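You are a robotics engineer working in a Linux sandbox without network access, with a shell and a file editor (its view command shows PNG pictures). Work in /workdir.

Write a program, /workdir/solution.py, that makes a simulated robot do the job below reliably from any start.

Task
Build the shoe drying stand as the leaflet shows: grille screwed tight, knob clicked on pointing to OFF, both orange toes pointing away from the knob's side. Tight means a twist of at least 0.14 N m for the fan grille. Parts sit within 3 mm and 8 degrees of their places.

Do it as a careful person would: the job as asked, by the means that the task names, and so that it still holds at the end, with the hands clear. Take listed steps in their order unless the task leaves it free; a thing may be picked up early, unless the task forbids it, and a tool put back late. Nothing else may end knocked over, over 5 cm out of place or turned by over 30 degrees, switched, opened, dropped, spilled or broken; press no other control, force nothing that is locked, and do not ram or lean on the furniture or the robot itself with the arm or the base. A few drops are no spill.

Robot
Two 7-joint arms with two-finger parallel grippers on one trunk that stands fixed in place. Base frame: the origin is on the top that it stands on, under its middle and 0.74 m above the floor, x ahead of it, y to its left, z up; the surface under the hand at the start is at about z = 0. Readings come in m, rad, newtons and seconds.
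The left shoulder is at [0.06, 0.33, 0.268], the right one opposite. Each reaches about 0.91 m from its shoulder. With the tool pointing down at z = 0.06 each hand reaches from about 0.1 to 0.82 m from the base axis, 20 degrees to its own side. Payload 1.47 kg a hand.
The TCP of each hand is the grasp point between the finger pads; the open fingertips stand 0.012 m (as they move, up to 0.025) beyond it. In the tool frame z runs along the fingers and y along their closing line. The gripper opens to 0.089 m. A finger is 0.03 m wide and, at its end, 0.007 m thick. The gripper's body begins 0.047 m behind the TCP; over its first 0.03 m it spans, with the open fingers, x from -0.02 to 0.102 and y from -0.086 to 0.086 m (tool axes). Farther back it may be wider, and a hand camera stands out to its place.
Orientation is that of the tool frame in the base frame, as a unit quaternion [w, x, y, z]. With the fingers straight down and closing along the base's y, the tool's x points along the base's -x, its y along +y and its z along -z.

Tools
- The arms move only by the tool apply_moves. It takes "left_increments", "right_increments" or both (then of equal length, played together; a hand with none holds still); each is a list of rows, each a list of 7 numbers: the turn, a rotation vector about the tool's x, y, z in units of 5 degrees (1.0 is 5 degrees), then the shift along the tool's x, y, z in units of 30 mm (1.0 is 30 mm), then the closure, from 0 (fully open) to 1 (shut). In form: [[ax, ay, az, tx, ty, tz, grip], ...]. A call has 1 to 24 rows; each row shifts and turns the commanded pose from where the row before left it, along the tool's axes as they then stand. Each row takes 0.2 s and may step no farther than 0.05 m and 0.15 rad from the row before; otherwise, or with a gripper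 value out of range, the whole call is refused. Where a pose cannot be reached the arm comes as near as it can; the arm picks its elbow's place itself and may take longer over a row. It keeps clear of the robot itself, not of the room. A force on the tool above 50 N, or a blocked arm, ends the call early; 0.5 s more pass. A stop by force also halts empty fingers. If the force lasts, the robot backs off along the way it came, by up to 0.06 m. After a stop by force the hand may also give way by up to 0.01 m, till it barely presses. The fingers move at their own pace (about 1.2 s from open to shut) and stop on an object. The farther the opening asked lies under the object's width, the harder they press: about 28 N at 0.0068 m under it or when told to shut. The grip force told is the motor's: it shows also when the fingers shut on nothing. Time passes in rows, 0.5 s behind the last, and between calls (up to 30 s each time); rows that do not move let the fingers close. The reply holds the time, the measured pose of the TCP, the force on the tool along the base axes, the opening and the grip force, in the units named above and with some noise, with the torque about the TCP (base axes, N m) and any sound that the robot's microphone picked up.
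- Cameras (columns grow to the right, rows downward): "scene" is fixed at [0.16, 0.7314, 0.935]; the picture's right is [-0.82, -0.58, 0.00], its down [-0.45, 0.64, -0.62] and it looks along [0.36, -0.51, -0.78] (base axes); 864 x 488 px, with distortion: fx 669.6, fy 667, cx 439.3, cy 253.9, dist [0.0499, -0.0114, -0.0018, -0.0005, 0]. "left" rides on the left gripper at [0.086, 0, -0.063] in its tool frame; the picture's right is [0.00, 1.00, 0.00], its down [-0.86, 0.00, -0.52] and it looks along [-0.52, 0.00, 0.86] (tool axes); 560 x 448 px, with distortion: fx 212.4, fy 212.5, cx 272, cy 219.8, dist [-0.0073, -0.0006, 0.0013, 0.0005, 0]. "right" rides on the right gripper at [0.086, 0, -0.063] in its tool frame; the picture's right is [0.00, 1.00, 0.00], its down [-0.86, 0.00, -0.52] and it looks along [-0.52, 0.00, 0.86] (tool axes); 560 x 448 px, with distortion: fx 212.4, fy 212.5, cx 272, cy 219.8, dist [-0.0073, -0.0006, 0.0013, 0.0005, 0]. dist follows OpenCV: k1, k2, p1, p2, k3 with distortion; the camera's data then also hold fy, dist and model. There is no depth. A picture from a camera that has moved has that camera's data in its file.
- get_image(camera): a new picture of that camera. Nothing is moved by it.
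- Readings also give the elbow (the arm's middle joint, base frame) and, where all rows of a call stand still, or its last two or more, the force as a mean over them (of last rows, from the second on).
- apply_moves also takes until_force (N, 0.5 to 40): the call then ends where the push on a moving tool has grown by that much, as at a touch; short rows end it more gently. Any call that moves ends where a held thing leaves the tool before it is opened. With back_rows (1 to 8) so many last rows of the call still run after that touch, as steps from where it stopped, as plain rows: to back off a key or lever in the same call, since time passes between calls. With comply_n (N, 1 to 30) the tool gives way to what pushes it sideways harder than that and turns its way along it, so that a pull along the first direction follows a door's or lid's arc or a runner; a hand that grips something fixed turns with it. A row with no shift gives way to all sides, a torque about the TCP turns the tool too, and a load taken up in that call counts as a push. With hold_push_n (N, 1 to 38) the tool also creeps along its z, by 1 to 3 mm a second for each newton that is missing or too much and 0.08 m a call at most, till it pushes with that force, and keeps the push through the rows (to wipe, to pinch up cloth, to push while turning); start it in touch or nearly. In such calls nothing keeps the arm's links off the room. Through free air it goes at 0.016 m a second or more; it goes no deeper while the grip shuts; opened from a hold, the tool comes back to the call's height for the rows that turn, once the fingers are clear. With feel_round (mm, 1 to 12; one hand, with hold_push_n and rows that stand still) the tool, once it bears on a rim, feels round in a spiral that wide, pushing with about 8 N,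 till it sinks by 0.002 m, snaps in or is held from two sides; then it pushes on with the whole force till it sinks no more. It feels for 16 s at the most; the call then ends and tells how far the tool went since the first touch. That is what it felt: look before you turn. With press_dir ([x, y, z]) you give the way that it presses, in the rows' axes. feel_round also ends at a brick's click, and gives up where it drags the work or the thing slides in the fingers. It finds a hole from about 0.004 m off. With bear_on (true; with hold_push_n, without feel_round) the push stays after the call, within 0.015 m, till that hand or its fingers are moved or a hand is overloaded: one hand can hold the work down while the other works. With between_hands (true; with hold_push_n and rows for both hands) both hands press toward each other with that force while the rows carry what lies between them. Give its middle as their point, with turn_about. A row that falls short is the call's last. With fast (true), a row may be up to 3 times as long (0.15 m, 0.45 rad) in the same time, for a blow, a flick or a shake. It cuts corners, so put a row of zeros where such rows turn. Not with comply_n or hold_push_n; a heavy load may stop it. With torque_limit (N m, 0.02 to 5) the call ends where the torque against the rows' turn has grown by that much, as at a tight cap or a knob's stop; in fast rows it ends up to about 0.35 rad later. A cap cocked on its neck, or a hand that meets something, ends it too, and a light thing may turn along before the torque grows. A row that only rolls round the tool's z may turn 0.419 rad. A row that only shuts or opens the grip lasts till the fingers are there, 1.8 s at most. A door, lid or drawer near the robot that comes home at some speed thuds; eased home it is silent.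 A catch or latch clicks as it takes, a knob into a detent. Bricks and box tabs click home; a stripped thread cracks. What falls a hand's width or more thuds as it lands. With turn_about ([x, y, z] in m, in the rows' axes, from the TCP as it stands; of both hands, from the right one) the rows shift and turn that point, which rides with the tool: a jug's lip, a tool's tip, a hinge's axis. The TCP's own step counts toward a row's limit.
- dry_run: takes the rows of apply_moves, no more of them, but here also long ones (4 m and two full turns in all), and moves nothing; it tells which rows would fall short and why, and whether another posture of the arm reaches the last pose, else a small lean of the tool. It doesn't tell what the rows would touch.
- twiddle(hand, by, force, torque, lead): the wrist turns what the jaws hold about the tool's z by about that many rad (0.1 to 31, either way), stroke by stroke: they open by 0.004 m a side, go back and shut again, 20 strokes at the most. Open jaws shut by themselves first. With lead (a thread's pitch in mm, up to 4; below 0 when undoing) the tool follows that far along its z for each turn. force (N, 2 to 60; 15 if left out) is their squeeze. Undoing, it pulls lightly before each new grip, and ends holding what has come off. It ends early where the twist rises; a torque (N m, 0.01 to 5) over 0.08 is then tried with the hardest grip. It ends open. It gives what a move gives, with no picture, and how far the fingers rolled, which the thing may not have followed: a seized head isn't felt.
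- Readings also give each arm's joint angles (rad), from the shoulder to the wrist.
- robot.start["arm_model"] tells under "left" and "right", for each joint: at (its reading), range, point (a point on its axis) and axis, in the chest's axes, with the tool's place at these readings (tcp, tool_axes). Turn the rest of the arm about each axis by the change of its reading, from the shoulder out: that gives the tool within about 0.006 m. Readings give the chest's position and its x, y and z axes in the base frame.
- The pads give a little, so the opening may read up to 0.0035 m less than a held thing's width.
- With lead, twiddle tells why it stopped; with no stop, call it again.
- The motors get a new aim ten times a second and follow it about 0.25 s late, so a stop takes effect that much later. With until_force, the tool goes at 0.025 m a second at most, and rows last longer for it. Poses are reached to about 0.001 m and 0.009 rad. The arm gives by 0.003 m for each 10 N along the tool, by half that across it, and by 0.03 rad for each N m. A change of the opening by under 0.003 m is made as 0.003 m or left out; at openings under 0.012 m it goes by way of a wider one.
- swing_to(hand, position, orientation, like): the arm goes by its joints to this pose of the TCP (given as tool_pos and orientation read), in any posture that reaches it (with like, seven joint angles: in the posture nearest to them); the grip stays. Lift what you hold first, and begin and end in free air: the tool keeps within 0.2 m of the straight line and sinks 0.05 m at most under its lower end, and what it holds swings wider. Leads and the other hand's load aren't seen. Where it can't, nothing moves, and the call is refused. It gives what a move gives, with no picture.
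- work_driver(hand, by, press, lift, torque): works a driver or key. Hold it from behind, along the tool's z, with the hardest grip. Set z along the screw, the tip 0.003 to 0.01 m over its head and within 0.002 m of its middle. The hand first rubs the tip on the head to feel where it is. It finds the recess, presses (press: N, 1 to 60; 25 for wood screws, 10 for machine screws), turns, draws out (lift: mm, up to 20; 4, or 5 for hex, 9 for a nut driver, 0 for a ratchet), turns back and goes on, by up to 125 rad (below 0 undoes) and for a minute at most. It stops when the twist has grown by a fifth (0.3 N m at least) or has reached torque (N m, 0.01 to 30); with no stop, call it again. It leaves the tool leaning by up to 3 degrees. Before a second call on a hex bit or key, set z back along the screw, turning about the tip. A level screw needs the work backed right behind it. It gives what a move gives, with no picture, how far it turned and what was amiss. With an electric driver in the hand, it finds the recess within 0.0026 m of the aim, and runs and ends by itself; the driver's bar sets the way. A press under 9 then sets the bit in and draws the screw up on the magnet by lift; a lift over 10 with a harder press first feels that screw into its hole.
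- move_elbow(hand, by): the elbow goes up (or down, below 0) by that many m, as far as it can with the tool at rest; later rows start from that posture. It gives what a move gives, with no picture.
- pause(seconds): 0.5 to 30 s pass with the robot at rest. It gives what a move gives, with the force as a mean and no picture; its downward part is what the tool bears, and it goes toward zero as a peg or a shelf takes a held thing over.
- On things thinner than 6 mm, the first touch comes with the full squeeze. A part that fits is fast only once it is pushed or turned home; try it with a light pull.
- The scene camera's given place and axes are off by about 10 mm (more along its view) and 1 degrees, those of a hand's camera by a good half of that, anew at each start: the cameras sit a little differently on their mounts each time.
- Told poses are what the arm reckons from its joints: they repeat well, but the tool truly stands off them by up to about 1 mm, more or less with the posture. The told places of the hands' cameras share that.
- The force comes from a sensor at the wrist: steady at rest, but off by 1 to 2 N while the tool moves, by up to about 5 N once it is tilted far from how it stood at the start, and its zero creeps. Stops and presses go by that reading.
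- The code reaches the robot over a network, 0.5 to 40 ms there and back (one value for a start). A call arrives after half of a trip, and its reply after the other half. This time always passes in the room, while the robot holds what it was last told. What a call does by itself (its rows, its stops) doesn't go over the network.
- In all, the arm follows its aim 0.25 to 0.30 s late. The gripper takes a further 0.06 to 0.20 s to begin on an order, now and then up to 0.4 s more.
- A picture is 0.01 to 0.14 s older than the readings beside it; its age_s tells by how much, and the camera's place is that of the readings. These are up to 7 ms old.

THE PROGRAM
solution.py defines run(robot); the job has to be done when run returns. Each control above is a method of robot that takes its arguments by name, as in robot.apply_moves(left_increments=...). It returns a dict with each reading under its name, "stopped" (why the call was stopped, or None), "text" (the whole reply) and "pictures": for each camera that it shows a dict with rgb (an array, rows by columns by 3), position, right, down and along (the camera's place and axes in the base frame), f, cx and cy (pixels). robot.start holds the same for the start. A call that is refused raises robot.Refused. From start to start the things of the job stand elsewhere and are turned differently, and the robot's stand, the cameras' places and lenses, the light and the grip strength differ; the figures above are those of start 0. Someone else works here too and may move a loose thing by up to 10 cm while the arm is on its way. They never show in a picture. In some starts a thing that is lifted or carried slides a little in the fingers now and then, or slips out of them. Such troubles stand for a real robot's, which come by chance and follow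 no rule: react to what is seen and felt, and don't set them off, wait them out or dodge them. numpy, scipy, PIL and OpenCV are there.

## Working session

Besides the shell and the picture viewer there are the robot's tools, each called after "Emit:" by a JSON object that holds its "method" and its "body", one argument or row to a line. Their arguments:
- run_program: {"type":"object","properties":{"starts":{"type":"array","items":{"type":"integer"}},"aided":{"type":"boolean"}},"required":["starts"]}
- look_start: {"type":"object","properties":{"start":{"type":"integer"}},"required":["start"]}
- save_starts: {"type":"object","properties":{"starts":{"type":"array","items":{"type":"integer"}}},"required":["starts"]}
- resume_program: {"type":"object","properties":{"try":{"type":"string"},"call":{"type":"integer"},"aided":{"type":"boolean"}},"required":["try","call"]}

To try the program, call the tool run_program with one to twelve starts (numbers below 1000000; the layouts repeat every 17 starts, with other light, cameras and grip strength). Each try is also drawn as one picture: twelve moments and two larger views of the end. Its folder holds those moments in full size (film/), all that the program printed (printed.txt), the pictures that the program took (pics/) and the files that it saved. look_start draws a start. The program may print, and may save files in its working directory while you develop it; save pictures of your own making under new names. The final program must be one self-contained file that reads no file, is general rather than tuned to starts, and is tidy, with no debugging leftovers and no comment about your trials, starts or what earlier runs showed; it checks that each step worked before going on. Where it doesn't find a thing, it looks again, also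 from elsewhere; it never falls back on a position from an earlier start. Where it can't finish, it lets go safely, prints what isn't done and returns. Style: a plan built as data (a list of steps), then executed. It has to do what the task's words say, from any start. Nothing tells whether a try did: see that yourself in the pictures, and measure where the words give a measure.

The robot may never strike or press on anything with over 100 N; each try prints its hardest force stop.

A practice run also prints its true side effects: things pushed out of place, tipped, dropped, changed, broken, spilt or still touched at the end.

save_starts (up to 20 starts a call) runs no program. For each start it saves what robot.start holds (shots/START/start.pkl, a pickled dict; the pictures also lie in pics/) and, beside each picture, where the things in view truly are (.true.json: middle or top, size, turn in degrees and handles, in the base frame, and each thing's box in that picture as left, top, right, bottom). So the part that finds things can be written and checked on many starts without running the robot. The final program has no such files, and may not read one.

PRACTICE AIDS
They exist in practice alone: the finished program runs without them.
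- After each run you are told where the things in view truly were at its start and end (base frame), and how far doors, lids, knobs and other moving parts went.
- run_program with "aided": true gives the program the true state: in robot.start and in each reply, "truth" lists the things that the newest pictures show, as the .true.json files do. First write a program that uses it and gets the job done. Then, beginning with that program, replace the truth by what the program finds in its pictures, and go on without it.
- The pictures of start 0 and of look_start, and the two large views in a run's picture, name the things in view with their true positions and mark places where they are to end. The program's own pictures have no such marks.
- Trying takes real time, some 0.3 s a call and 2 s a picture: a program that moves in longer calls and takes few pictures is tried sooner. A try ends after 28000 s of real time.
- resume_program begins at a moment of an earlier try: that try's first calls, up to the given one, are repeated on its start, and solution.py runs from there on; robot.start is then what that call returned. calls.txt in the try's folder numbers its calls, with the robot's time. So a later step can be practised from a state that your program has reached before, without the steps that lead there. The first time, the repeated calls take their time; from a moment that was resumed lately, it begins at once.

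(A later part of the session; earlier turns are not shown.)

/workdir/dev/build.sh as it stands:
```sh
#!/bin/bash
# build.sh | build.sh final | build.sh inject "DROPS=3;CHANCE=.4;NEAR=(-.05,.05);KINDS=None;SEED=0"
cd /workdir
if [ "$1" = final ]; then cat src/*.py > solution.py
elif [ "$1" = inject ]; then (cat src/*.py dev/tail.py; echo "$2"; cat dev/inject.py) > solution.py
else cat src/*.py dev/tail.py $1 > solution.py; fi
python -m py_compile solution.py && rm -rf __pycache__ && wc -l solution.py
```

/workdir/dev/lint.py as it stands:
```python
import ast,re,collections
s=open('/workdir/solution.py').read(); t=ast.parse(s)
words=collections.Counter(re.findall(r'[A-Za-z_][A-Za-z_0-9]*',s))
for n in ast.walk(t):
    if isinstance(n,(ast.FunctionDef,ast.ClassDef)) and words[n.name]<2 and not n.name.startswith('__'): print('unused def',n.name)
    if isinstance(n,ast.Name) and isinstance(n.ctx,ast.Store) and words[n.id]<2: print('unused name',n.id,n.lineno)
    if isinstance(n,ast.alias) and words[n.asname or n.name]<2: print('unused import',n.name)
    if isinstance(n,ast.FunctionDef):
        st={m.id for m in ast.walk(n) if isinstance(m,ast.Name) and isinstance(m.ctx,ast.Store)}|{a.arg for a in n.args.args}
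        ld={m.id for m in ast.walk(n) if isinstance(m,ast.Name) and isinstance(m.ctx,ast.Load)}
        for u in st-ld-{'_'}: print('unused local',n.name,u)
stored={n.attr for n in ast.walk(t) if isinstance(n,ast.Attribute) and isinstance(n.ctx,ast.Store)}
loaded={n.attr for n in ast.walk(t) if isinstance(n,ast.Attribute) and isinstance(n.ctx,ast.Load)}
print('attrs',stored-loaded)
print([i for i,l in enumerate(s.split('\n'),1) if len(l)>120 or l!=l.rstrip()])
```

```bash
cd /workdir && cat src/f_plan.py
```

```text
# ---------------------------------------------------------------- planning moves

HOVER = 0.025           # the gap left before the last, guarded way down
CRUISE = 0.118          # nothing is carried across the table lower than this
DROP = 0.005            # how far above the table a thing may be let go
MOST_LEAN = 66          # degrees, of the tool from straight down
CROWDING = np.array([np.inf, 3, 1.2, 0.5, 0.15, 0])     # the cost of keeping only so many margins
DOWN = np.array([0, 0, -1.0])


@dataclass(eq=False)
class Hold:
    """A way to take a thing."""
    arm: Arm
    thing: Thing
    width: float            # of the thing between the pads
    opening: float          # of the fingers on their way down
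    tool: np.ndarray        # the tool's pose
    grip: np.ndarray        # the thing's pose in the tool's frame once the fingers have shut
    cost: float

    @property
    def hover(self):
        lowest = apply(self.tool, self.arm.cloud(self.opening))[:, 2].min()
        return self.arm.within_reach(self.arm.polar(self.tool), self.thing.top - lowest + HOVER)

    @property
    def slipped(self):
        return self.arm.opening < self.width - 0.004

    @property
    def cloud(self):
        return np.vstack([self.arm.cloud(self.width), apply(self.grip, self.thing.kind.shape.cloud)])


@dataclass(eq=False)
class Move:
    """A thing is taken by a hold and brought to a goal, which may be a seat."""
    hold: Hold
    goal: np.ndarray
    cost: float
    seat: Seat = None
    angle: float = 0        # by which the thing is turned in the seat

    @property
    def tool(self):
        return self.goal @ inverse(self.hold.grip)

    @property
    def hover(self):
        arm = self.hold.arm
        return arm.within_reach(arm.polar(self.tool), HOVER + (self.seat.entry * MM if self.seat else 0.01))


def spare_reach(arm, polar, rise):
    """How far within the arm's reach these poses stay while they rise by so much."""
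    ranges = [arm.radius_range(polar + np.eye(6)[HEIGHT] * height) for height in (0, rise)]
    return np.min([[polar[..., RADIUS] - least, most - polar[..., RADIUS]] for least, most in ranges], axis=(0, 1))


def strain(arm, polar, rise):
    """How awkward these poses are for the arm; infinite for those that it can't take."""
    spare, roll, lean = spare_reach(arm, polar, rise), abs(polar[:, ROLL]), np.hypot(polar[:, 3], polar[:, 4])
    azimuth = np.radians(arm.side * polar[:, AZIMUTH])
    from_other_arm = np.hypot(polar[:, RADIUS] * np.cos(azimuth),
                              polar[:, RADIUS] * np.sin(azimuth) + 2 * abs(arm.shoulder[1]))
    cost = (0.7 * np.exp(-abs(spare) / 0.02) + (roll / 165) ** 4 + (lean / 50) ** 2 + (polar[:, 3] / 50) ** 2
            + 8 * np.maximum(0.36 - from_other_arm, 0))
    return np.where((spare > 0) & (roll + lean / 3 < 160) & (abs(polar[:, AZIMUTH]) < 110), cost, np.inf)


def upright_at(arm, places):
    """Polar poses with the tool straight down at these places."""
    x, y, z = np.moveaxis(places - arm.shoulder * [1, 1, 0], -1, 0)
    return np.stack([np.hypot(x, y), np.degrees(np.arctan2(y, x)), z, 0 * z, 0 * z, 0 * z], -1)


def route(arm, start, goal, cloud, relief):
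    """Legs that lead up, across and down to a polar pose, clear of everything; None if there are none."""
    ends = np.array([start, goal])
    at_ends = relief.margins_kept(arm, ends, cloud).clip(max=2)
    level = np.array([1, 0.007, 0, 0.002, 0.002, 0.002])       # metres of sideways travel for each polar unit
    lowest = np.array([apply(pose, cloud)[:, 2].min() for pose in arm.poses(ends)])
    least = (ends[:, HEIGHT] + np.maximum(CRUISE - lowest, 0)).max()
    heights = np.arange(least, max(least, 0.42) + 0.01, 0.03)
    leans = (1, 0) if abs(ends[:, 3:5]).max() > 5 else (1,)
    for lean, height, inward in itertools.product(leans, heights, (1, 0.8, 0.6)):
        up, over = arm.within_reach(ends, height - ends[:, HEIGHT])
        drawn_in = arm.within_reach(np.array([up, over]) * [inward, 1, 1, lean, lean, 1])
        legs = [arm.leg(a, b) for a, b in itertools.pairwise([start, up, *drawn_in, over, goal])
                if abs(a - b) @ level + abs(a - b)[HEIGHT] > 0.002] or [goal[None]]
        way = np.vstack(legs)
        needs = (at_ends + abs(way[:, None] - ends) @ level // 0.03).min(1).clip(max=4)
        if (relief.margins_kept(arm, way, cloud) >= needs).all():
            return legs
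    return None


def closing_lines(thing, axes):
    """The directions, not far from level, along which a pinch can be taken."""
    if axes != "round":
        lines = [thing.pose[:3, "xyz".index(axis)] for axis in axes]
    elif abs(thing.pose[2, 2]) > 0.98:
        lines = circle(1, 0, steps=24)[:12]
    else:
        lines = [unit(np.cross(thing.pose[:3, 2], DOWN))]
    return [sign * line for line in lines if abs(line[2]) < 0.72 for sign in (1, -1)]


def closing_along(line):
    """The tool's turn in which it closes along a line and points as far down as it can."""
    side = unit(np.cross(line, DOWN))
    return frame(np.c_[side, line, np.cross(side, line)])


def fit_for(holds, rest):
    """Those of the holds that can put their thing into a rest, each with the thing's pose there; the best first."""
    result = []
    for hold in holds:
        kind = hold.thing.kind
        poses = rest @ kind.turns
        pose = poses[(poses @ inverse(hold.grip))[:, 2, 2].argmin()]
        tool = pose @ inverse(hold.grip)
        lean = np.degrees(np.arccos(np.clip(-tool[2, 2], -1, 1)))
        if lean < MOST_LEAN and apply(tool, hold.arm.cloud(hold.opening))[:, 2].min() > 0.002 - DROP:
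            result.append((hold.cost + (lean / 50) ** 2, hold, shift(*-apply(pose, kind.shape.middle)[:2]) @ pose))
    return [(hold, pose) for _, hold, pose in sorted(result, key=lambda entry: entry[0])]


class Planner:
    """Chooses arms, holds and places."""

    def __init__(self, arms, scene):
        self.arms, self.scene = arms, scene
        self.shunned = collections.defaultdict(list)

    @contextlib.contextmanager
    def trying(self, arm, tool):
        """Note a pose if it leads to trouble, so that others are preferred from then on."""
        try:
            yield
        except Trouble:
            self.shunned[arm].append(arm.polar(tool))
            raise

    def rate(self, arm, tools, opening, relief, rise, raised=0.0):
        polar = arm.polar(np.reshape(tools, (-1, 4, 4)))
        cost = strain(arm, polar, rise)
        for failed in self.shunned[arm]:
            nearness = np.exp(-((polar - failed) / [0.05, 6, 0.03, 25, 25, 50]) ** 2)
            cost += 0.5 * nearness[:, :3].prod(1) + 2 * nearness.prod(1)
        fine = np.isfinite(cost)
        if fine.any():
            cost[fine] += CROWDING[relief.margins_kept(arm, arm.within_reach(polar[fine], raised), arm.cloud(opening))]
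        return cost

    def holds(self, thing, relief, plain):
        """The ways to take a thing, the best first. Plain ones come from straight above and serve for mounting.
        Others may lean, or meet the thing askew; it then may turn as the fingers shut."""
        own, result = Relief([thing]), []
        stances = [(0, 0)] if plain else [(lean, share * (0.007 + 0.008 * min(abs(lean) / 40, 1)))
                                          for lean in range(-60, 61, 10) for share in (0, 0.5, 1)]
        for rank, (axes, point, width) in enumerate(thing.kind.pinches[:1 if plain else None]):
            pad = shift(*apply(thing.pose, np.array(point) * MM))
            lifts = np.array([shift(z=up) @ pad for _, up in stances])
            leans = np.array([turn("y", lean) @ shift(z=(10 - fingertip(width)) * MM) for lean, _ in stances])
            twists = [0] if plain or axes == "round" or not thing.upright else [0, 15, -15, 30, -30]
            for line, twist, arm in itertools.product(closing_lines(thing, axes), twists, self.arms):
                askew = abs(twist) + np.degrees(np.arcsin(abs(line[2])))
                opening = min((width + 14 + 0.7 * askew) * MM, FULL_OPENING)
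                squares = lifts @ closing_along(line) @ leans
                tools = lifts @ turn("z", twist) @ closing_along(unit(line * [1, 1, 0])) @ leans
                costs = self.rate(arm, tools, opening, relief, 0.02) + rank + askew / 10 + abs(twist) / 10
                clear = own.margins_kept(arm, arm.polar(tools), arm.cloud(opening)) > 0
                result += [Hold(arm, thing, width * MM, opening, tools[i], inverse(squares[i]) @ thing.pose,
                                costs[i] + 60 * stances[i][1]) for i in np.flatnonzero(clear & np.isfinite(costs))]
        return sorted(result, key=lambda hold: hold.cost)

    def pressings(self, part, place, leans):
        """The ways to bring the shut fingertips just over a place on top of a part, the best first."""
        relief, target, result = Relief(self.scene.obstacles(part)), np.r_[place[:2], part.top + 0.008], []
        for arm in self.arms:
            tools = arm.poses(upright_at(arm, target) + [(0, 0, 0, 0, lean, roll) for lean in leans
                                                         for roll in range(-150, 151, 30)])
            for tool in tools:
                points = apply(tool, arm.cloud(0))
                tool[:3, 3] += target - points[points[:, 2] < points[:, 2].min() + 0.002].mean(0)
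            result += [Hold(arm, part, 0, 0, tool, inverse(tool) @ part.pose, cost)
                       for tool, cost in zip(tools, self.rate(arm, tools, 0, relief, 0.02)) if cost < np.inf]
        return sorted(result, key=lambda hold: hold.cost)

    def nudging(self, part):
        """The best move that draws a part toward open table under the shut fingertips, or None."""
        obstacles, moves = self.scene.obstacles(part), []
        relief, shares = Relief(obstacles), np.linspace(0.2, 1, 5)
        places, costs = self.spots(part, obstacles)
        holds = self.pressings(part, part.middle, (0, -20, -40, -55, 25))[:24]

        def onward(offset):
            return (costs + 20 * np.linalg.norm(places - part.middle - offset, axis=1)).min(initial=99)

        for offset in [*circle(0.08, 0, steps=16), *circle(0.04, 0, steps=16)]:
            points = apply(part.pose, part.kind.shape.inner) + (offset * shares[:, None])[:, None]
            cells = cell_of(points)
            free = (points[..., 2] + 0.006 > relief.heights[cells][..., 0]).all() and self.scene.table[cells].all()
            for hold in holds if free and onward(offset) < onward(0) - 0.15 else []:
                tools = [shift(*offset * share) @ hold.tool for share in shares]
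                cost = onward(offset) + hold.cost + self.rate(hold.arm, tools, 0, relief, 0.02).max()
                moves.append(Move(hold, shift(*offset) @ part.pose, cost))
        return min((move for move in moves if move.cost < np.inf), key=lambda move: move.cost, default=None)

    @staticmethod
    def can_be_done(move, relief):
        """Whether there are ways to the thing and from there to its goal."""
        hold, arm = move.hold, move.hold.arm
        start = arm.polar(hold.tool)
        lifted = arm.within_reach(start, 0.02)
        return (relief.margins_kept(arm, arm.leg(start, hold.hover, 0.01), arm.cloud(hold.opening)).min() > 0
                and route(arm, lifted, move.hover, hold.cloud, relief) is not None)

    def mounting(self, part, seats, obstacles):
        """The best move that brings a part straight to one of these seats, or None."""
        relief, moves = Relief(obstacles), []
        holds = self.holds(part, relief, plain=True) if part.upright else []
        for seat, arm in itertools.product(seats, self.arms):
            trials = [Move(hold, seat.pose(self.scene.base) @ turn("z", angle), hold.cost, seat, angle)
                      for hold in holds if hold.arm is arm for angle in range(0, 360, part.kind.period or 45)]
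            if trials:
                costs = self.rate(arm, [trial.tool for trial in trials], trials[0].hold.width + 0.006, relief,
                                  seat.entry * MM + 0.01, raised=0.012)
                moves += [replace(trial, cost=trial.cost + cost) for trial, cost in zip(trials, costs) if cost < np.inf]
        moves.sort(key=lambda move: move.cost)
        return next((move for move in moves[:6] if self.can_be_done(move, relief)), None)

    def spots(self, part, obstacles):
        """Free places on the table and their costs: roomy ones that both arms reach are best."""
        free = self.scene.table & (Relief(obstacles).heights[..., 0] < 0.003)
        places = block(np.arange(0.15, 0.8, 0.025), np.arange(-0.6, 0.6, 0.025), [0])
        room = cv2.distanceTransform(free, cv2.DIST_L2, 5)[cell_of(places)] * CELL
        costs = (25 * np.maximum(0.1 - room, 0) + 20 * np.maximum(0.12 - beside(self.scene.base.pose, places), 0)
                 + np.linalg.norm(places - part.middle, axis=1))
        for arm in self.arms:
            costs += 2 * np.minimum(strain(arm, upright_at(arm, places + [0, 0, 0.06]), 0.1), 0.7)
        return places[room > 0.05], costs[room > 0.05]

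    def puttings(self, hold, rest, spots, relief):
        """Moves that set a thing down on one of the free places, the best first."""
        places, place_costs = spots
        turns = [turn("z", angle) @ rest for angle in range(0, 360, 30)]
        goals = (np.reshape([shift(*place) for place in places], (-1, 1, 4, 4)) @ turns).reshape(-1, 4, 4)
        costs = np.repeat(place_costs, len(turns))
        tools = goals @ inverse(hold.grip)
        polar = hold.arm.polar(tools)
        if rest[2, 2] < 0.98:       # to be righted later, a thing had best lie in line with the arm
            costs += 2 * np.sin(np.radians(polar[:, ROLL])) ** 2 + 10 * abs(polar[:, RADIUS] - 0.48)
        best = np.argsort(costs + strain(hold.arm, polar, 0.04))[:80]
        costs = costs[best] + self.rate(hold.arm, tools[best], hold.opening, relief, 0.04, raised=DROP) + hold.cost
        return [Move(hold, goals[best[i]], costs[i]) for i in np.argsort(costs) if costs[i] < np.inf]

    def restaging(self, part, keep_clear=()):
        """The best move that stands a part where it is easy to mount from; failing that,
        one that lays it where it can be righted; failing that, None."""
        obstacles, (upright, *lying) = self.scene.obstacles(part), part.kind.rests
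        relief, spots = Relief(obstacles), self.spots(part, [*obstacles, *keep_clear])
        holds = self.holds(part, relief, plain=False)

        def moves_to(rest):
            options = fit_for(holds, rest)[:36]
            for first in range(0, len(options), 9):
                moves = [move for hold, pose in options[first:first + 9]
                         for move in self.puttings(hold, pose, spots, relief)[:4]]
                moves.sort(key=lambda move: move.cost)
                yield from (move for move in moves[:24] if self.can_be_done(move, relief))

        halfway = (move for rest in lying if not part.upright for move in itertools.islice(moves_to(rest), 0, 48, 3)
                   if fit_for(self.holds(Thing(part.kind, move.goal), relief, plain=False), upright))
        return next(itertools.chain(moves_to(upright), halfway), None)

    def seats_in_reach(self, offsets):
        """For each shift of the base, by how much the worst seat is within the reach of an arm."""
        spares = []
        for seat in SEATS:
            _, (*_, height), width = seat.kind.pinches[0]
            places = apply(seat.pose(self.scene.base), [0, 0, (height + fingertip(width) - 10) * MM]) + offsets
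            spares.append(np.max([spare_reach(arm, upright_at(arm, places), seat.entry * MM + HOVER)
                                  for arm in self.arms], axis=0))
        return np.min(spares, axis=0)

    def lane(self):
        """The shift that brings all seats within reach past the fewest parts, and those parts."""
        scene = self.scene
        offsets = block(np.arange(-0.36, 0.2, 0.01), np.arange(-0.3, 0.3, 0.01), [0])
        offsets = offsets[self.seats_in_reach(offsets) > 0.02]
        corners = apply(scene.base.pose, block((-0.17, 0.17), (-0.09, 0.09), [0]))
        foot = apply(scene.leaflet.pose, block(np.linspace(-0.21, 0.21, 15), (0, 0.07, 0.14), [0]))

        def passed_at(points):
            return np.min([beside(scene.base.pose, points - offsets[:, None] * share)
                           for share in np.linspace(0.2, 1, 9)], axis=0).min(1)

        in_lane = np.array([passed_at(apply(part.pose, part.kind.shape.points[::4])) < 0.02 for part in scene.loose])
        fine = scene.table[cell_of(corners + offsets[:, None])].all(1) & (passed_at(foot) > 0.02)
        costs = np.linalg.norm(offsets, axis=1) + 0.03 * in_lane.sum(0) - passed_at(foot).clip(max=0.08)
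        if not fine.any():
            raise Trouble("there is no place for the base within reach")
        best = np.where(fine, costs, np.inf).argmin()
        return offsets[best], [part for part, flags in zip(scene.loose, in_lane) if flags[best]]

    def dragging(self, offset):
        """The best move that draws the base by so much, or None."""
        base = self.scene.base
        relief, moves = Relief(self.scene.obstacles(base)), []
        for hold in self.holds(base, relief, plain=False)[:40]:
            tools = [shift(*offset * share) @ hold.tool for share in (0.3, 0.6, 1)]
            cost = hold.cost + self.rate(hold.arm, tools, hold.opening, relief, 0.04).max()
            moves += [Move(hold, shift(*offset) @ base.pose, cost)] if cost < np.inf else []
        return min(moves, key=lambda move: move.cost, default=None)


def beside(base_pose, points):
    """How far these points lie beside the base."""
    return np.linalg.norm(np.maximum(abs(apply(inverse(base_pose), points)[..., :2]) - (0.16, 0.08), 0), axis=-1)
```

```bash
cd /workdir && ls runs | tail -30; grep -E "DROP|TROUBLE|found|lost|TAKE|NUDGE|SURVEY" runs/030_start123/trace.txt | cut -c1-170 | head -70; cat dev/tail.py | head -80
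```

```text
026_start14
026_start15
026_start16
027_start16
027_start4
028_start34
028_start35
028_start36
028_start37
028_start38
028_start39
029_start108
029_start109
029_start110
029_start111
029_start112
029_start113
029_start114
029_start115
029_start116
029_start117
029_start118
030_start119
030_start120
030_start121
030_start122
030_start123
030_start124
030_start125
030_start126
SURVEY
TAKE #47 t=73.8 paddle right [  0.47  19.03   0.07  -0.     0.   -14.09] cost 0.0
TAKE #69 t=118.5 base right [  0.68  13.79   0.08   0.21 -10.     1.21] cost 0.1
TAKE #81 t=139.0 base right [ 0.6  14.69  0.08 -0.   -0.    0.31] cost 0.0
!!! TROUBLE #86 p21 the base is not where it was
   U0 found base in base [-0.     0.     0.039] tilt 0 sup 0.64 err=[-0.7  0.4 -0. ] yaw=0.5 tilt=0
   U0 found paddle in base [ 0.102 -0.543  0.04 ] tilt 0 sup 0.55 err=[-10.5   3.1   0. ] yaw=3.0 tilt=0
TAKE #95 t=159.3 base right [  0.65  12.06   0.08  -0.     0.   -87.06] cost 0.3
TAKE #106 t=177.4 base left [  0.74 -43.82   0.08  -0.41 -20.    -1.18] cost 0.2
TAKE #122 t=206.8 nozzle left [ 0.47  4.26  0.05 -0.    0.   -7.5 ] cost 0.0
!!! TROUBLE #134 p31 the left arm stopped in row 5 (left hand): the held thing left the tool
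   U1 found nozzle in base [-0.353 -0.507  0.029] tilt 180 sup 0.74 err=[-1.5 -0.2  0.1] yaw=0.4 tilt=180
TAKE #144 t=240.4 nozzle left [  0.28   8.34   0.04 -26.75  13.57  63.1 ] cost 2.4
   U2 found nozzle in base [-0.447 -0.312  0.017] tilt 90 sup 0.74 err=[-1.1  0.5  0.2] yaw=177.2 tilt=90
TAKE #172 t=315.9 paddle left [  0.65 -12.31   0.07  -0.    -0.    62.82] cost 0.1
TAKE #191 t=370.9 fan wheel right [ 0.4  43.2   0.05 -0.   -0.   16.8 ] cost 0.0
### DROP fan wheel at [-0.017 -0.171  0.165]
!!! TROUBLE #209 p47 injected
   U3 found fan wheel in base [-0.054 -0.189  0.016] tilt 127 sup 0.59 err=[-0.8  0.1 -0. ] yaw=0 tilt=127
TAKE #219 t=417.6 nozzle left [ 0.51  2.3   0.03  2.15 29.92 -4.11] cost 1.4
   U4 found nozzle in base [-0.444 -0.314  0.029] tilt 0 sup 0.78 err=[-1.5 -0.2  0.1] yaw=0.3 tilt=0
NUDGE #252 fan wheel left [  0.56 -43.16   0.08  -0.     0.   -30.  ] [-0.08  0.  ]
   U5 found fan wheel in base [-0.048 -0.2    0.016] tilt 127 sup 0.59 err=[ 0.1  0.5 -0. ] yaw=0 tilt=127
NUDGE #277 fan wheel right [ 0.48 35.41  0.08 -0.    0.   -0.  ] [-0.074  0.031]
   U6 found fan wheel in base [-0.048 -0.207  0.016] tilt 127 sup 0.61 err=[-0.   0.1 -0. ] yaw=0 tilt=127
TAKE #296 t=593.9 fan wheel left [  0.54 -44.51   0.03  -0.     0.   -85.17] cost 1.6
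   U7 still lost fan wheel
SURVEY
   U8 still lost fan wheel
   U9 still lost fan wheel
   U10 found fan wheel in base [-0.031 -0.279  0.022] tilt 90 sup 0.54 err=[-2.  -0.6  0.9] yaw=0 tilt=90
TAKE #415 t=854.8 fan wheel left [  0.48 -48.43   0.04   3.26  -9.45  19.03] cost 1.0
   U11 still lost fan wheel
SURVEY
   U12 still lost fan wheel
   U13 still lost fan wheel
   U14 found fan wheel in base [-0.031 -0.28   0.022] tilt 90 sup 0.54 err=[-1.9 -0.1  0.9] yaw=0 tilt=90
TAKE #530 t=1112.4 fan wheel right [  0.44  44.45   0.03 -28.9   -8.06 105.58] cost 4.9
   U15 found fan wheel in base [-0.054 -0.293  0.017] tilt 0 sup 0.67 err=[-1.1  0.8  0.1] yaw=0 tilt=0
TAKE #566 t=1189.9 fan wheel right [  0.46  46.41   0.05  -0.     0.   -76.41] cost 0.0
TAKE #594 t=1236.4 grille right [ 0.32 35.81  0.03 -0.    0.   -5.81] cost 0.0
TAKE #617 t=1261.6 grille right [  0.54  16.59   0.11  -0.     0.   -61.59] cost 0.6
TAKE #630 t=1321.7 knob right [ 0.63 50.18  0.03 -0.   -0.   54.82] cost 0.5
TAKE #669 t=1376.5 filter right [  0.36   5.74   0.05  -0.     0.   -40.72] cost 0.5
TAKE #692 t=1402.8 long duct right [ 0.4  23.9   0.08 -0.   -0.   17.12] cost 0.0
### DROP front long duct at [ 0.121 -0.051  0.201]
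!!! TROUBLE #705 p160 injected
   U16 found long duct in base [ 0.219 -0.18   0.021] tilt 98 sup 0.48 err=[1.  2.1 4.1] yaw=6.8 tilt=90
TAKE #714 t=1434.0 long duct right [ 0.48 57.48  0.08 -0.   -0.   32.35] cost 0.0
TAKE #736 t=1491.1 long duct right [ 0.58 40.59  0.08 -0.   -0.   23.84] cost 0.2
TAKE #758 t=1519.4 long duct left [  0.46 -13.49   0.08  -0.    -0.     8.26] cost 0.0
TAKE #785 t=1558.8 long duct left [  0.65 -65.87   0.03   1.83 -39.96   2.62] cost 2.2
   U17 found long duct in base [-0.096 -0.377  0.048] tilt 0 sup 0.69 err=[-0.7  0.3  0.4] yaw=-0.1 tilt=0
TAKE #811 t=1597.5 long duct right [  0.48  57.12   0.08  -0.     0.   -27.26] cost 0.0
TAKE #840 t=1652.4 short duct right [ 0.57 48.19  0.06 -0.   -0.   44.57] cost 0.0
TAKE #861 t=1682.6 short duct right [  0.41  -4.5    0.06  -0.     0.   -50.25] cost 1.2
TAKE #884 t=1714.2 nozzle right [ 0.56 33.7   0.05 -0.    0.   -4.43] cost 0.0
TAKE #905 t=1741.6 nozzle left [ 0.49  1.01  0.05 -0.   -0.   88.3 ] cost 0.1
TAKE #929 t=1775.9 nozzle right [  0.61  48.61   0.05  -0.     0.   -78.25] cost 0.1
TAKE #955 t=1819.3 paddle right [ 0.37 63.75  0.07 -0.    0.   -3.22] cost 0.0
### DROP paddle at [ 0.045 -0.165  0.246]
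!!! TROUBLE #968 p208 injected
   U18 found paddle in base [ 0.093 -0.258  0.023] tilt 80 sup 0.63 err=[-1.3 -0.5 -0.5] yaw=0.2 tilt=80
TAKE #978 t=1851.9 paddle right [  0.64  60.47   0.07  -0.     0.   -89.96] cost 0.3
TAKE #999 t=1903.5 paddle left [  0.52 -60.82   0.04  13.68 -37.59  20.  ] cost 1.0
   U19 found paddle in base [ 0.029 -0.335  0.04 ] tilt 0 sup 0.70 err=[-0.1 -0.3 -0. ] yaw=0.1 tilt=0
TAKE #1035 t=1968.1 paddle right [ 0.37 49.38  0.07 -0.   -0.   70.77] cost 0.0


import pickle as _pk, time as _time, traceback as _tb
_run = run
_T = []
def _tr(*a): _T.append(' '.join(str(x) for x in a))
_NAMES={'base':'drying stand base','long duct':'long air duct','short duct':'short air duct','nozzle':'shoe nozzle','paddle':'glove paddle','filter':'odor filter','knob':'timer knob','grille':'fan grille','fan wheel':'fan wheel'}
class _Rec:
    def __init__(s, robot): s.r=robot; s.start=robot.start; s.Refused=robot.Refused; s.log=[]; s.truth=[]; s.pics=0
    def strip(s,r):
        r=dict(r); r['pictures']={c:{k:v for k,v in p.items() if k!='rgb'} for c,p in r.get('pictures',{}).items()}; return r
    def __getattr__(s, name):
        f=getattr(s.r,name)
        def call(**kw):
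            try: r=f(**kw)
            except s.r.Refused as e: s.log.append((name,kw,str(e))); _tr('  REFUSED',name,e); raise
            s.log.append((name,kw,s.strip(r)))
            if name=='get_image': s.truth=r.get('truth',[]); s.pics+=1
            h=kw.get('hand') or ('left' if 'left_increments' in kw else 'right')
            opts={k:v for k,v in kw.items() if not k.endswith('increments') and k not in('hand','position','orientation','like')}
            extra=[l[:130].replace('the force on the tool changed by as much as was asked; the commanded pose now','force').split(' lies ')[0].split('hand): ')[-1].replace('tool went since the first touch','went').split('; the comm')[0] for l in r['text'].split('\n') if l and not l.startswith(('clock','left_','right_','chest','truth','left joints','right joints','every row','hardest press','stops so far'))]
            if name=='dry_run':
                if extra: _tr('    dry',*extra[:1])
            elif name!='get_image' and (extra or set(opts)-{'until_force'}) and (extra or opts.get('hold_push_n')!=1):
                _tr(f"    #{len(s.log)} {h[0]} {opts} z={r[h+'_tool_pos'][2]} F={r[h+'_ft_force']} M={r[h+'_torque']} w={r[h+'_opening']}",*extra)
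            return r
        return call
def _err(th):
    c=[t for t in _rec.truth if t['name']==_NAMES.get(th.kind.name)]
    if not c: return ''
    P=apply(th.pose,np.vstack(th.kind.shape.solids)); L=np.vstack(th.kind.shape.solids); m=apply(th.pose,(L.min(0)+L.max(0))/2)
    t=min(c,key=lambda t:np.linalg.norm(np.array(t['centre'])-m))
    return f"err={((m-t['centre'])*1000).round(1)} yaw={round(wrap(heading(th.pose)-t['yaw'],th.kind.period),1) if th.kind.period else 0} tilt={t.get('tilt')}"
def _hook(cls,name,before=None,after=None):
    f=getattr(cls,name)
    def g(s,*a,**k):
        if before: before(s,*a)
        r=f(s,*a,**k)
        if after: after(s,r,*a)
        return r
    setattr(cls,name,g)
_support=support
def support(thing,views,blockers,*a):
    r=_support(thing,views,blockers,*a); import sys
    c=sys._getframe(1).f_code.co_name; c=sys._getframe(2).f_code.co_name if c=='<listcomp>' else c
    if c=='refit' and (r[0]>.33 or r[1]<50 or thing.pose[2,3]>.04): pass
    elif c in('refit','carry') : _tr(f"      {c} {thing.kind.name} p{_rec.pics} n{len(views)} {r[0]:.2f}/{r[1]}",_err(thing))
    return r
_hook(Builder,'take',lambda s,h,*a:_tr(f"TAKE #{len(_rec.log)} t={h.arm.readings['clock']} {h.thing.kind.name} {h.arm.hand} {h.arm.polar(h.tool).round(2)} cost {h.cost:.1f}"),lambda s,r,h,*a:_tr('    held',f"p{_rec.pics} w={h.arm.opening}",_err(h.thing),'grip',(h.grip[:3,3]*1000).round(1)))
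_hook(Builder,'regauge',lambda s,v:_G.append(s.hold.grip),lambda s,r,v:_tr(f"    regauge p{_rec.pics} sup={_support(s.hold.thing,[v],[])[0]:.2f}",'SLID %s'%np.round(to_step(s.hold.grip@inverse(_G[-1]))*[1e3,1e3,1e3,57,57,57],1) if s.hold.grip is not _G[-1] else '',_err(s.hold.thing)))
_G=[]
_hook(Builder,'insert',lambda s,m:_tr(f"  INSERT {m.seat.name} {m.hold.arm.polar(m.tool).round(2)} home z={m.tool[2,3]:.4f}"))
_hook(Builder,'set_down',lambda s,m:_tr(f"  SETDOWN {m.hold.arm.polar(m.tool).round(2)}"))
_hook(Watcher,'gauge',None,lambda s,r,p,seat,v:_tr(f"    gauge {seat.name} p{_rec.pics} {r*1000:.1f} sup={_support(p,v,s.scene.known(p))[0]:.2f}",_err(p)))
_hook(Watcher,'look_at',lambda s,p,*a:_tr('LOOK AT',np.round(p,2)))
_hook(Arm,'swing',lambda s,p:_tr('  SWING',s.hand,s.joints),lambda s,r,p:_tr('     ->',s.joints,s.here.round(2)))
_hook(Builder,'press',lambda s,p,seat:_tr('  PRESS',seat.name))
_hook(Builder,'nudge',lambda s,m:_tr(f'NUDGE #{len(_rec.log)}',m.hold.thing.kind.name,m.hold.arm.hand,m.hold.arm.polar(m.hold.tool).round(2),(m.goal-m.hold.thing.pose)[:2,3].round(3)))
_hook(Watcher,'survey',lambda s:_tr('SURVEY'))
_init=Trouble.__init__
def _i(s,*a): _tr('!!! TROUBLE',f'#{len(_rec.log)} p{_rec.pics}',*a); _init(s,*a)
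Trouble.__init__=_i
_B=[]
import builtins as _bi, sys as _sys
def print(*a,**k):
    e=_sys.exc_info()[1]
    if e is not None and not isinstance(e,(Trouble,_rec.Refused)): _bi.print('BUG',_tb.format_exc()[-700:]); _tr(_tb.format_exc())
    _bi.print(*a,**k)
_hook(Builder,'__init__',lambda s,r:_B.append(s))
def _check(robot):
    T=robot.get_image(camera='scene')['truth']; b=[t for t in T if t['name']==_NAMES['base']][0]
    B=shift(*b['centre'][:2])@turn('z',b['yaw']); out=[]; worst=0; wy=0
    for seat in SEATS:
        L=np.vstack(seat.kind.shape.solids); m=np.array(seat.place)*MM+(L.min(0)+L.max(0))/2
        c=[t for t in T if t['name']==_NAMES[seat.kind.name]]
        if not c: out.append(seat.name+' unseen'); continue
        t=min(c,key=lambda t:np.linalg.norm(apply(inverse(B),t['centre'])-m)); e=(apply(inverse(B),t['centre'])-m)*1000
        y=wrap(t['yaw']-b['yaw'],seat.kind.period) if seat.kind.period else 0
        worst=max(worst,np.linalg.norm(e)); wy=max(wy,abs(y),t.get('tilt') or 0)
        if np.linalg.norm(e)>2.2 or abs(y)>3 or (t.get('tilt') or 0)>2: out.append(f"{seat.name} {e.round(1)} yaw {y:.0f} tilt {t.get('tilt')}")
```

```bash
cd /workdir && dev/build.sh final && python dev/lint.py; dev/build.sh inject "DROPS=3;CHANCE=.35;NEAR=(-.05,.15);KINDS=None;SEED=2"; df -h /workdir | tail -1
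```

```text
2226 solution.py
unused local paint self
unused local paint height
unused local likely_poses score
attrs set()
[]
2358 solution.py
/dev/vda        252G  3.1G   79G   4% /
```

Emit:
{"method": "run_program", "body": {
  "starts": [119,110,113,116],
  "aided": true
}}

```text
start 119: the program ran to its end; ended at 364 s after 165 calls; force stops 0; side effects: none; picture: runs/031_start119/film.png
truly, at the start (base frame, m): drying stand base middle [0.504, 0.044, 0.039], turned -97.0 degrees; long air duct middle [0.301, 0.311, 0.048], turned 38.0 degrees; long air duct middle [0.218, -0.067, 0.048], turned 143.0 degrees; long air duct middle [0.503, 0.373, 0.048], turned -61.0 degrees; long air duct middle [0.246, -0.208, 0.048], turned 141.0 degrees; short air duct middle [0.447, 0.265, 0.036], turned 178.0 degrees; shoe nozzle middle [0.363, 0.02, 0.029], turned 158.0 degrees; glove paddle middle [0.584, 0.39, 0.04], turned -71.0 degrees; short air duct middle [0.448, -0.169, 0.036], turned -86.0 degrees; shoe nozzle middle [0.466, -0.321, 0.029], turned 21.0 degrees; glove paddle middle [0.334, -0.183, 0.04], turned -9.0 degrees; fan wheel middle [0.412, 0.41, 0.017], turned 48.0 degrees; odor filter middle [0.347, -0.09, 0.023], turned 68.0 degrees; fan grille middle [0.166, 0.112, 0.011], turned 49.0 degrees; timer knob middle [0.312, 0.119, 0.009], turned 160.0 degrees
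truly, at the end (base frame, m): drying stand base middle [0.504, 0.044, 0.039], turned -97.0 degrees; long air duct middle [0.218, -0.067, 0.048], turned 143.0 degrees; long air duct middle [0.503, 0.373, 0.048], turned -61.0 degrees; long air duct middle [0.246, -0.208, 0.048], turned 141.0 degrees; short air duct middle [0.447, 0.265, 0.036], turned 178.0 degrees; glove paddle middle [0.584, 0.39, 0.04], turned -71.0 degrees; glove paddle middle [0.334, -0.183, 0.04], turned -9.0 degrees; fan wheel middle [0.502, 0.55, 0.021], turned 121.0 degrees; odor filter middle [0.347, -0.09, 0.023], turned 68.0 degrees; fan grille middle [0.166, 0.112, 0.011], turned 49.0 degrees; timer knob middle [0.312, 0.119, 0.009], turned 160.0 degrees
.degrees(np.arccos(np.clip(t.pose[2,2],-1,1)))),f'sup {_support(t,best_views(t,views,sc.known(t),4),sc.known(t))[0]:.2f}',_err(t))
                                                                                                                                                                                                                           ^^^^^
NameError: name 'views' is not defined. Did you mean: 'View'?

Trouble at 'find the base and all parts': name 'views' is not defined
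BUG y", line 1728, in examine
    for part in self.update(place):
                ~~~~~~~~~~~^^^^^^^
  File "solution.py", line 2356, in _update2
    elif l or gap(p,t.pose)[0]>.004: _tr(f'   U{len(_U)-1} found',n,'in base',apply(inverse(sc.base.pose),t.middle).round(3),'tilt',round(np.degrees(np.arccos(np.clip(t.pose[2,2],-1,1)))),f'sup {_support(t,best_views(t,views,sc.known(t),4),sc.known(t))[0]:.2f}',_err(t))
                                                                                                                                                                                                                           ^^^^^
NameError: name 'views' is not defined. Did you mean: 'View'?

Not done: find the base and all parts; have the base within reach; lay out the parts that are hard to get at; put the fan wheel on its pin; set the grille on the housing; screw the grille tight; set the knob on its shaft; point the knob to OFF; click the knob on; see that the knob still points to OFF; put the filter in its slot; put the long ducts on the base; put the short ducts on the rear long ducts; put the nozzles on the short ducts, toes away from the knob's side; put the paddles on the front long ducts; check the stand; take the hands away
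CHECK worst 505.3 mm 105 deg; fan wheel [-502.   -31.7  -48.1] yaw 0 tilt 90; grille [ -26.3 -311.8  -71.1] yaw 0 tilt 0; knob [-121.  -154.7  -52. ] yaw -103 tilt 0; filter [ 224.1 -103.5  -52. ] yaw -15 tilt 0; rear long duct [-264.4  -87.1  -52.4] yaw 36 tilt 0; rear long duct [  83.  -316.3  -52.4] yaw -30 tilt 0; front long duct [-196.4   -1.1  -52.4] yaw 36 tilt 0; front long duct [  15.  -230.3  -52.4] yaw -30 tilt 0; short duct [-150.4 -129.5 -131.9] yaw 5 tilt 0; short duct [ 156.2  -75.6 -131.9] yaw 11 tilt 0; nozzle [ 103.  -197.2 -187.1] yaw -105 tilt 0; nozzle [ -21.  -197.2 -187.1] yaw -105 tilt 0; paddle [-223.2   77.2 -132. ] yaw 26 tilt 0; paddle [ 116.  -101.1 -132. ] yaw 88 tilt 0
elbow 0.46 t=364 cpu 127s calls 164 pics 58

start 110: the program ran to its end; ended at 1006 s after 524 calls; force stops 0; side effects: none; picture: runs/031_start110/film.png
truly, at the start (base frame, m): drying stand base middle [0.647, 0.006, 0.039], turned -91.0 degrees; long air duct middle [0.422, 0.136, 0.048], turned -129.0 degrees; long air duct middle [0.719, -0.23, 0.048], turned -179.0 degrees; long air duct middle [0.828, -0.001, 0.048], turned 100.0 degrees; long air duct middle [0.659, -0.283, 0.048], turned 93.0 degrees; short air duct middle [0.703, 0.365, 0.036], turned -42.0 degrees; shoe nozzle middle [0.571, 0.237, 0.029], turned -37.0 degrees; glove paddle middle [0.762, 0.211, 0.04], turned 86.0 degrees; short air duct middle [0.524, -0.296, 0.036], turned 175.0 degrees; shoe nozzle middle [0.776, -0.366, 0.029], turned -132.0 degrees; glove paddle middle [0.497, -0.055, 0.04], turned -75.0 degrees; fan wheel middle [0.352, 0.121, 0.017], turned -24.0 degrees; odor filter middle [0.446, -0.139, 0.023], turned -131.0 degrees; fan grille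 middle [0.474, 0.05, 0.011], turned 61.0 degrees; timer knob middle [0.613, -0.223, 0.009], turned 142.0 degrees
truly, at the end (base frame, m): drying stand base middle [0.589, 0.008, 0.039], turned -89.0 degrees; long air duct middle [0.546, 0.138, 0.1], turned -89.0 degrees; long air duct middle [0.55, -0.123, 0.1], turned -179.0 degrees; long air duct middle [0.633, 0.071, 0.1], turned -179.0 degrees; long air duct middle [0.324, 0.075, 0.048], turned -120.0 degrees; short air duct middle [0.703, 0.365, 0.036], turned -42.0 degrees; shoe nozzle middle [0.571, 0.237, 0.029], turned -37.0 degrees; glove paddle middle [0.4, 0.25, 0.04], turned 90.0 degrees; short air duct middle [0.524, -0.296, 0.036], turned 175.0 degrees; shoe nozzle middle [0.776, -0.366, 0.029], turned -132.0 degrees; glove paddle middle [0.35, -0.05, 0.04], turned -60.0 degrees; fan wheel middle [0.556, 0.008, 0.069], turned -160.0 degrees; odor filter middle [0.551, 0.079, 0.075], turned -89.0 degrees; fan grille middle [0.557, 0.008, 0.082], turned 95.0 degrees; timer knob middle [0.545, -0.062, 0.061], turned -88.0 degrees
le at 'find the base and all parts': name 'views' is not defined
BUG y", line 1728, in examine
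    for part in self.update(place):
                ~~~~~~~~~~~^^^^^^^
  File "solution.py", line 2356, in _update2
    elif l or gap(p,t.pose)[0]>.004: _tr(f'   U{len(_U)-1} found',n,'in base',apply(inverse(sc.base.pose),t.middle).round(3),'tilt',round(np.degrees(np.arccos(np.clip(t.pose[2,2],-1,1)))),f'sup {_support(t,best_views(t,views,sc.known(t),4),sc.known(t))[0]:.2f}',_err(t))
                                                                                                                                                                                                                           ^^^^^
NameError: name 'views' is not defined. Did you mean: 'View'?

Trouble at 'find the base and all parts': name 'views' is not defined
BUG y", line 1728, in examine
    for part in self.update(place):
                ~~~~~~~~~~~^^^^^^^
  File "solution.py", line 2356, in _update2
    elif l or gap(p,t.pose)[0]>.004: _tr(f'   U{len(_U)-1} found',n,'in base',apply(inverse(sc.base.pose),t.middle).round(3),'tilt',round(np.degrees(np.arccos(np.clip(t.pose[2,2],-1,1)))),f'sup {_support(t,best_views(t,views,sc.known(t),4),sc.known(t))[0]:.2f}',_err(t))
                                                                                                                                                                                                                           ^^^^^
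NameError: name 'views' is not defined. Did you mean: 'View'?

Not done: find the base and all parts; have the base within reach; lay out the parts that are hard to get at; put the fan wheel on its pin; set the grille on the housing; screw the grille tight; set the knob on its shaft; point the knob to OFF; click the knob on; see that the knob still points to OFF; put the filter in its slot; put the long ducts on the base; put the short ducts on the rear long ducts; put the nozzles on the short ducts, toes away from the knob's side; put the paddles on the front long ducts; check the stand; take the hands away
CHECK worst 354.1 mm 52 deg; rear long duct [ 68.3 -87.3  -0.4] yaw 0 tilt 0; short duct [-293.    74.2 -131.9] yaw -43 tilt 0; short duct [ 240.8 -116.3 -131.9] yaw -6 tilt 0; nozzle [-167.3  -74.2 -187.1] yaw 52 tilt 0; nozzle [-291.3  -74.2 -187.1] yaw 52 tilt 0; paddle [-115.3 -144.7 -132. ] yaw -1 tilt 0; paddle [ -76.2 -200.  -132. ] yaw 29 tilt 0
elbow 0.35 t=1006 cpu 187s calls 523 pics 121

start 113: the program ran to its end; ended at 1712 s after 732 calls; force stops 0; side effects: none; picture: runs/031_start113/film.png
truly, at the start (base frame, m): drying stand base middle [0.752, -0.074, 0.039], turned -2.0 degrees; long air duct middle [0.533, 0.141, 0.048], turned -39.0 degrees; long air duct middle [0.788, -0.252, 0.048], turned 156.0 degrees; long air duct middle [0.458, 0.142, 0.048], turned -54.0 degrees; long air duct middle [0.315, -0.299, 0.048], turned -63.0 degrees; short air duct middle [0.344, 0.168, 0.036], turned 113.0 degrees; shoe nozzle middle [0.583, 0.067, 0.029], turned 65.0 degrees; glove paddle middle [0.499, 0.314, 0.04], turned 83.0 degrees; short air duct middle [0.718, -0.232, 0.036], turned 26.0 degrees; shoe nozzle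 middle [0.348, -0.028, 0.029], turned 35.0 degrees; glove paddle middle [0.624, -0.352, 0.04], turned 35.0 degrees; fan wheel middle [0.59, 0.258, 0.017], turned -67.0 degrees; odor filter middle [0.313, -0.157, 0.023], turned -173.0 degrees; fan grille middle [0.45, -0.047, 0.011], turned -23.0 degrees; timer knob middle [0.618, -0.233, 0.009], turned 124.0 degrees; leaflet middle [0.795, 0.339, 0.133], turned -90.0 degrees
truly, at the end (base frame, m): drying stand base middle [0.557, -0.086, 0.039], turned -10.0 degrees; long air duct middle [0.529, 0.148, 0.048], turned -33.0 degrees; long air duct middle [0.427, -0.248, 0.048], turned -180.0 degrees; long air duct middle [0.458, 0.142, 0.048], turned -54.0 degrees; long air duct middle [0.315, -0.299, 0.048], turned -63.0 degrees; short air duct middle [0.344, 0.168, 0.036], turned 113.0 degrees; shoe nozzle middle [0.582, 0.066, 0.029], turned 65.0 degrees; glove paddle middle [0.499, 0.314, 0.04], turned 83.0 degrees; short air duct middle [0.718, -0.232, 0.036], turned 26.0 degrees; shoe nozzle middle [0.301, 0.024, 0.029], turned 30.0 degrees; glove paddle middle [0.624, -0.352, 0.04], turned 35.0 degrees; fan wheel middle [0.499, 0.476, 0.021], turned -60.0 degrees; odor filter middle [0.313, -0.157, 0.023], turned -173.0 degrees; fan grille middle [0.4, 0.075, 0.011], turned -87.0 degrees; timer knob middle [0.618, -0.233, 0.009], turned 124.0 degrees
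,round(np.degrees(np.arccos(np.clip(t.pose[2,2],-1,1)))),f'sup {_support(t,best_views(t,views,sc.known(t),4),sc.known(t))[0]:.2f}',_err(t))
                                                                                                                                                                                                                           ^^^^^
NameError: name 'views' is not defined. Did you mean: 'View'?

Trouble at 'find the base and all parts': name 'views' is not defined
BUG y", line 1728, in examine
    for part in self.update(place):
                ~~~~~~~~~~~^^^^^^^
  File "solution.py", line 2356, in _update2
    elif l or gap(p,t.pose)[0]>.004: _tr(f'   U{len(_U)-1} found',n,'in base',apply(inverse(sc.base.pose),t.middle).round(3),'tilt',round(np.degrees(np.arccos(np.clip(t.pose[2,2],-1,1)))),f'sup {_support(t,best_views(t,views,sc.known(t),4),sc.known(t))[0]:.2f}',_err(t))
                                                                                                                                                                                                                           ^^^^^
NameError: name 'views' is not defined. Did you mean: 'View'?

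Not done: find the base and all parts; have the base within reach; lay out the parts that are hard to get at; put the fan wheel on its pin; set the grille on the housing; screw the grille tight; set the knob on its shaft; point the knob to OFF; click the knob on; see that the knob still points to OFF; put the filter in its slot; put the long ducts on the base; put the short ducts on the rear long ducts; put the nozzles on the short ducts, toes away from the knob's side; put the paddles on the front long ducts; check the stand; take the hands away
CHECK worst 597.8 mm 134 deg; fan wheel [-154.7  575.4  -48.1] yaw 0 tilt 90; grille [-182.6  163.3  -71.1] yaw 0 tilt 0; knob [ 15.6 -89.2 -52. ] yaw 134 tilt 0; filter [-156.   -76.3  -52. ] yaw 17 tilt 0; rear long duct [-75.1 161.3 -52.4] yaw -44 tilt 0; rear long duct [-130.2  179.6  -52.4] yaw -23 tilt 0; front long duct [  30.1 -142.1  -52.4] yaw 10 tilt 0; front long duct [-229.9 -142.1  -52.4] yaw 10 tilt 0; short duct [-191.9  167.2 -131.9] yaw 33 tilt 0; short duct [ 121.9 -161.8 -131.9] yaw 36 tilt 0; nozzle [  60.2   93.8 -187.1] yaw 75 tilt 0; nozzle [ -63.8   93.8 -187.1] yaw 75 tilt 0; paddle [ 242.2 -210.3 -132. ] yaw 45 tilt 0; paddle [ -17.8 -210.3 -132. ] yaw 45 tilt 0
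elbow 0.36 t=1712 cpu 525s calls 731 pics 225

start 116: the program ran to its end; ended at 680 s after 389 calls; force stops 0; side effects: none; picture: runs/031_start116/film.png
truly, at the start (base frame, m): drying stand base middle [0.693, -0.014, 0.039], turned -89.0 degrees; long air duct middle [0.664, 0.238, 0.048], turned 53.0 degrees; long air duct middle [0.57, -0.436, 0.048], turned 42.0 degrees; long air duct middle [0.716, 0.327, 0.048], turned 65.0 degrees; long air duct middle [0.695, -0.226, 0.048], turned 139.0 degrees; short air duct middle [0.558, 0.354, 0.036], turned -49.0 degrees; shoe nozzle middle [0.552, -0.154, 0.029], turned -165.0 degrees; glove paddle middle [0.518, 0.18, 0.04], turned 152.0 degrees; short air duct middle [0.496, -0.348, 0.036], turned 59.0 degrees; shoe nozzle middle [0.835, -0.051, 0.029], turned -29.0 degrees; glove paddle middle [0.479, -0.222, 0.04], turned 69.0 degrees; fan wheel middle [0.543, 0.285, 0.017], turned 87.0 degrees; odor filter middle [0.578, 0.19, 0.023], turned -17.0 degrees; fan grille middle [0.476, 0.073, 0.011], turned -20.0 degrees; timer knob middle [0.568, 0.041, 0.009], turned 121.0 degrees
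truly, at the end (base frame, m): drying stand base middle [0.596, -0.034, 0.039], turned -79.0 degrees; long air duct middle [0.664, 0.238, 0.048], turned 53.0 degrees; long air duct middle [0.57, -0.436, 0.048], turned 42.0 degrees; long air duct middle [0.716, 0.327, 0.048], turned 65.0 degrees; long air duct middle [0.376, 0.151, 0.048], turned 150.0 degrees; short air duct middle [0.558, 0.354, 0.036], turned -49.0 degrees; shoe nozzle middle [0.402, -0.124, 0.029], turned 120.0 degrees; glove paddle middle [0.518, 0.18, 0.04], turned 152.0 degrees; short air duct middle [0.496, -0.348, 0.036], turned 59.0 degrees; shoe nozzle middle [0.676, -0.326, 0.029], turned -90.0 degrees; glove paddle middle [0.479, -0.222, 0.04], turned 69.0 degrees; fan wheel middle [0.565, -0.04, 0.069], turned 6.0 degrees; odor filter middle [0.578, 0.19, 0.023], turned -17.0 degrees; fan grille middle [0.476, -0.579, 0.03], turned -120.0 degrees; timer knob middle [0.35, 0.025, 0.009], turned 31.0 degrees
se(sc.base.pose),t.middle).round(3),'tilt',round(np.degrees(np.arccos(np.clip(t.pose[2,2],-1,1)))),f'sup {_support(t,best_views(t,views,sc.known(t),4),sc.known(t))[0]:.2f}',_err(t))
                                                                                                                                                                                                                           ^^^^^
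NameError: name 'views' is not defined. Did you mean: 'View'?

Trouble at 'find the base and all parts': name 'views' is not defined
BUG y", line 1728, in examine
    for part in self.update(place):
                ~~~~~~~~~~~^^^^^^^
  File "solution.py", line 2356, in _update2
    elif l or gap(p,t.pose)[0]>.004: _tr(f'   U{len(_U)-1} found',n,'in base',apply(inverse(sc.base.pose),t.middle).round(3),'tilt',round(np.degrees(np.arccos(np.clip(t.pose[2,2],-1,1)))),f'sup {_support(t,best_views(t,views,sc.known(t),4),sc.known(t))[0]:.2f}',_err(t))
                                                                                                                                                                                                                           ^^^^^
NameError: name 'views' is not defined. Did you mean: 'View'?

Not done: find the base and all parts; have the base within reach; lay out the parts that are hard to get at; put the fan wheel on its pin; set the grille on the housing; screw the grille tight; set the knob on its shaft; point the knob to OFF; click the knob on; see that the knob still points to OFF; put the filter in its slot; put the long ducts on the base; put the short ducts on the rear long ducts; put the nozzles on the short ducts, toes away from the knob's side; put the paddles on the front long ducts; check the stand; take the hands away
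CHECK worst 548.6 mm 161 deg; grille [ 512.1 -189.8  -52.1] yaw 0 tilt 90; knob [-174.9 -185.2  -52. ] yaw 110 tilt 0; filter [-151.3   61.1  -52. ] yaw 62 tilt 0; rear long duct [-192.    72.7  -52.4] yaw 42 tilt 0; rear long duct [-316.    72.7  -52.4] yaw 42 tilt 0; front long duct [ -93.6 -140.7  -52.4] yaw -41 tilt 0; front long duct [259.7 -62.2 -52.4] yaw 31 tilt 0; short duct [-326.1   -9.3 -131.9] yaw 30 tilt 0; short duct [ 227.2 -204.1 -131.9] yaw -42 tilt 0; nozzle [ 113.3 -267.8 -187.1] yaw -161 tilt 0; nozzle [ 239.9  -37.4 -187.1] yaw -11 tilt 0; paddle [ -95.     4.3 -132. ] yaw 51 tilt 0; paddle [  32.2 -110.7 -132. ] yaw -32 tilt 0
elbow 0.31 t=680 cpu 89s calls 388 pics 100
```

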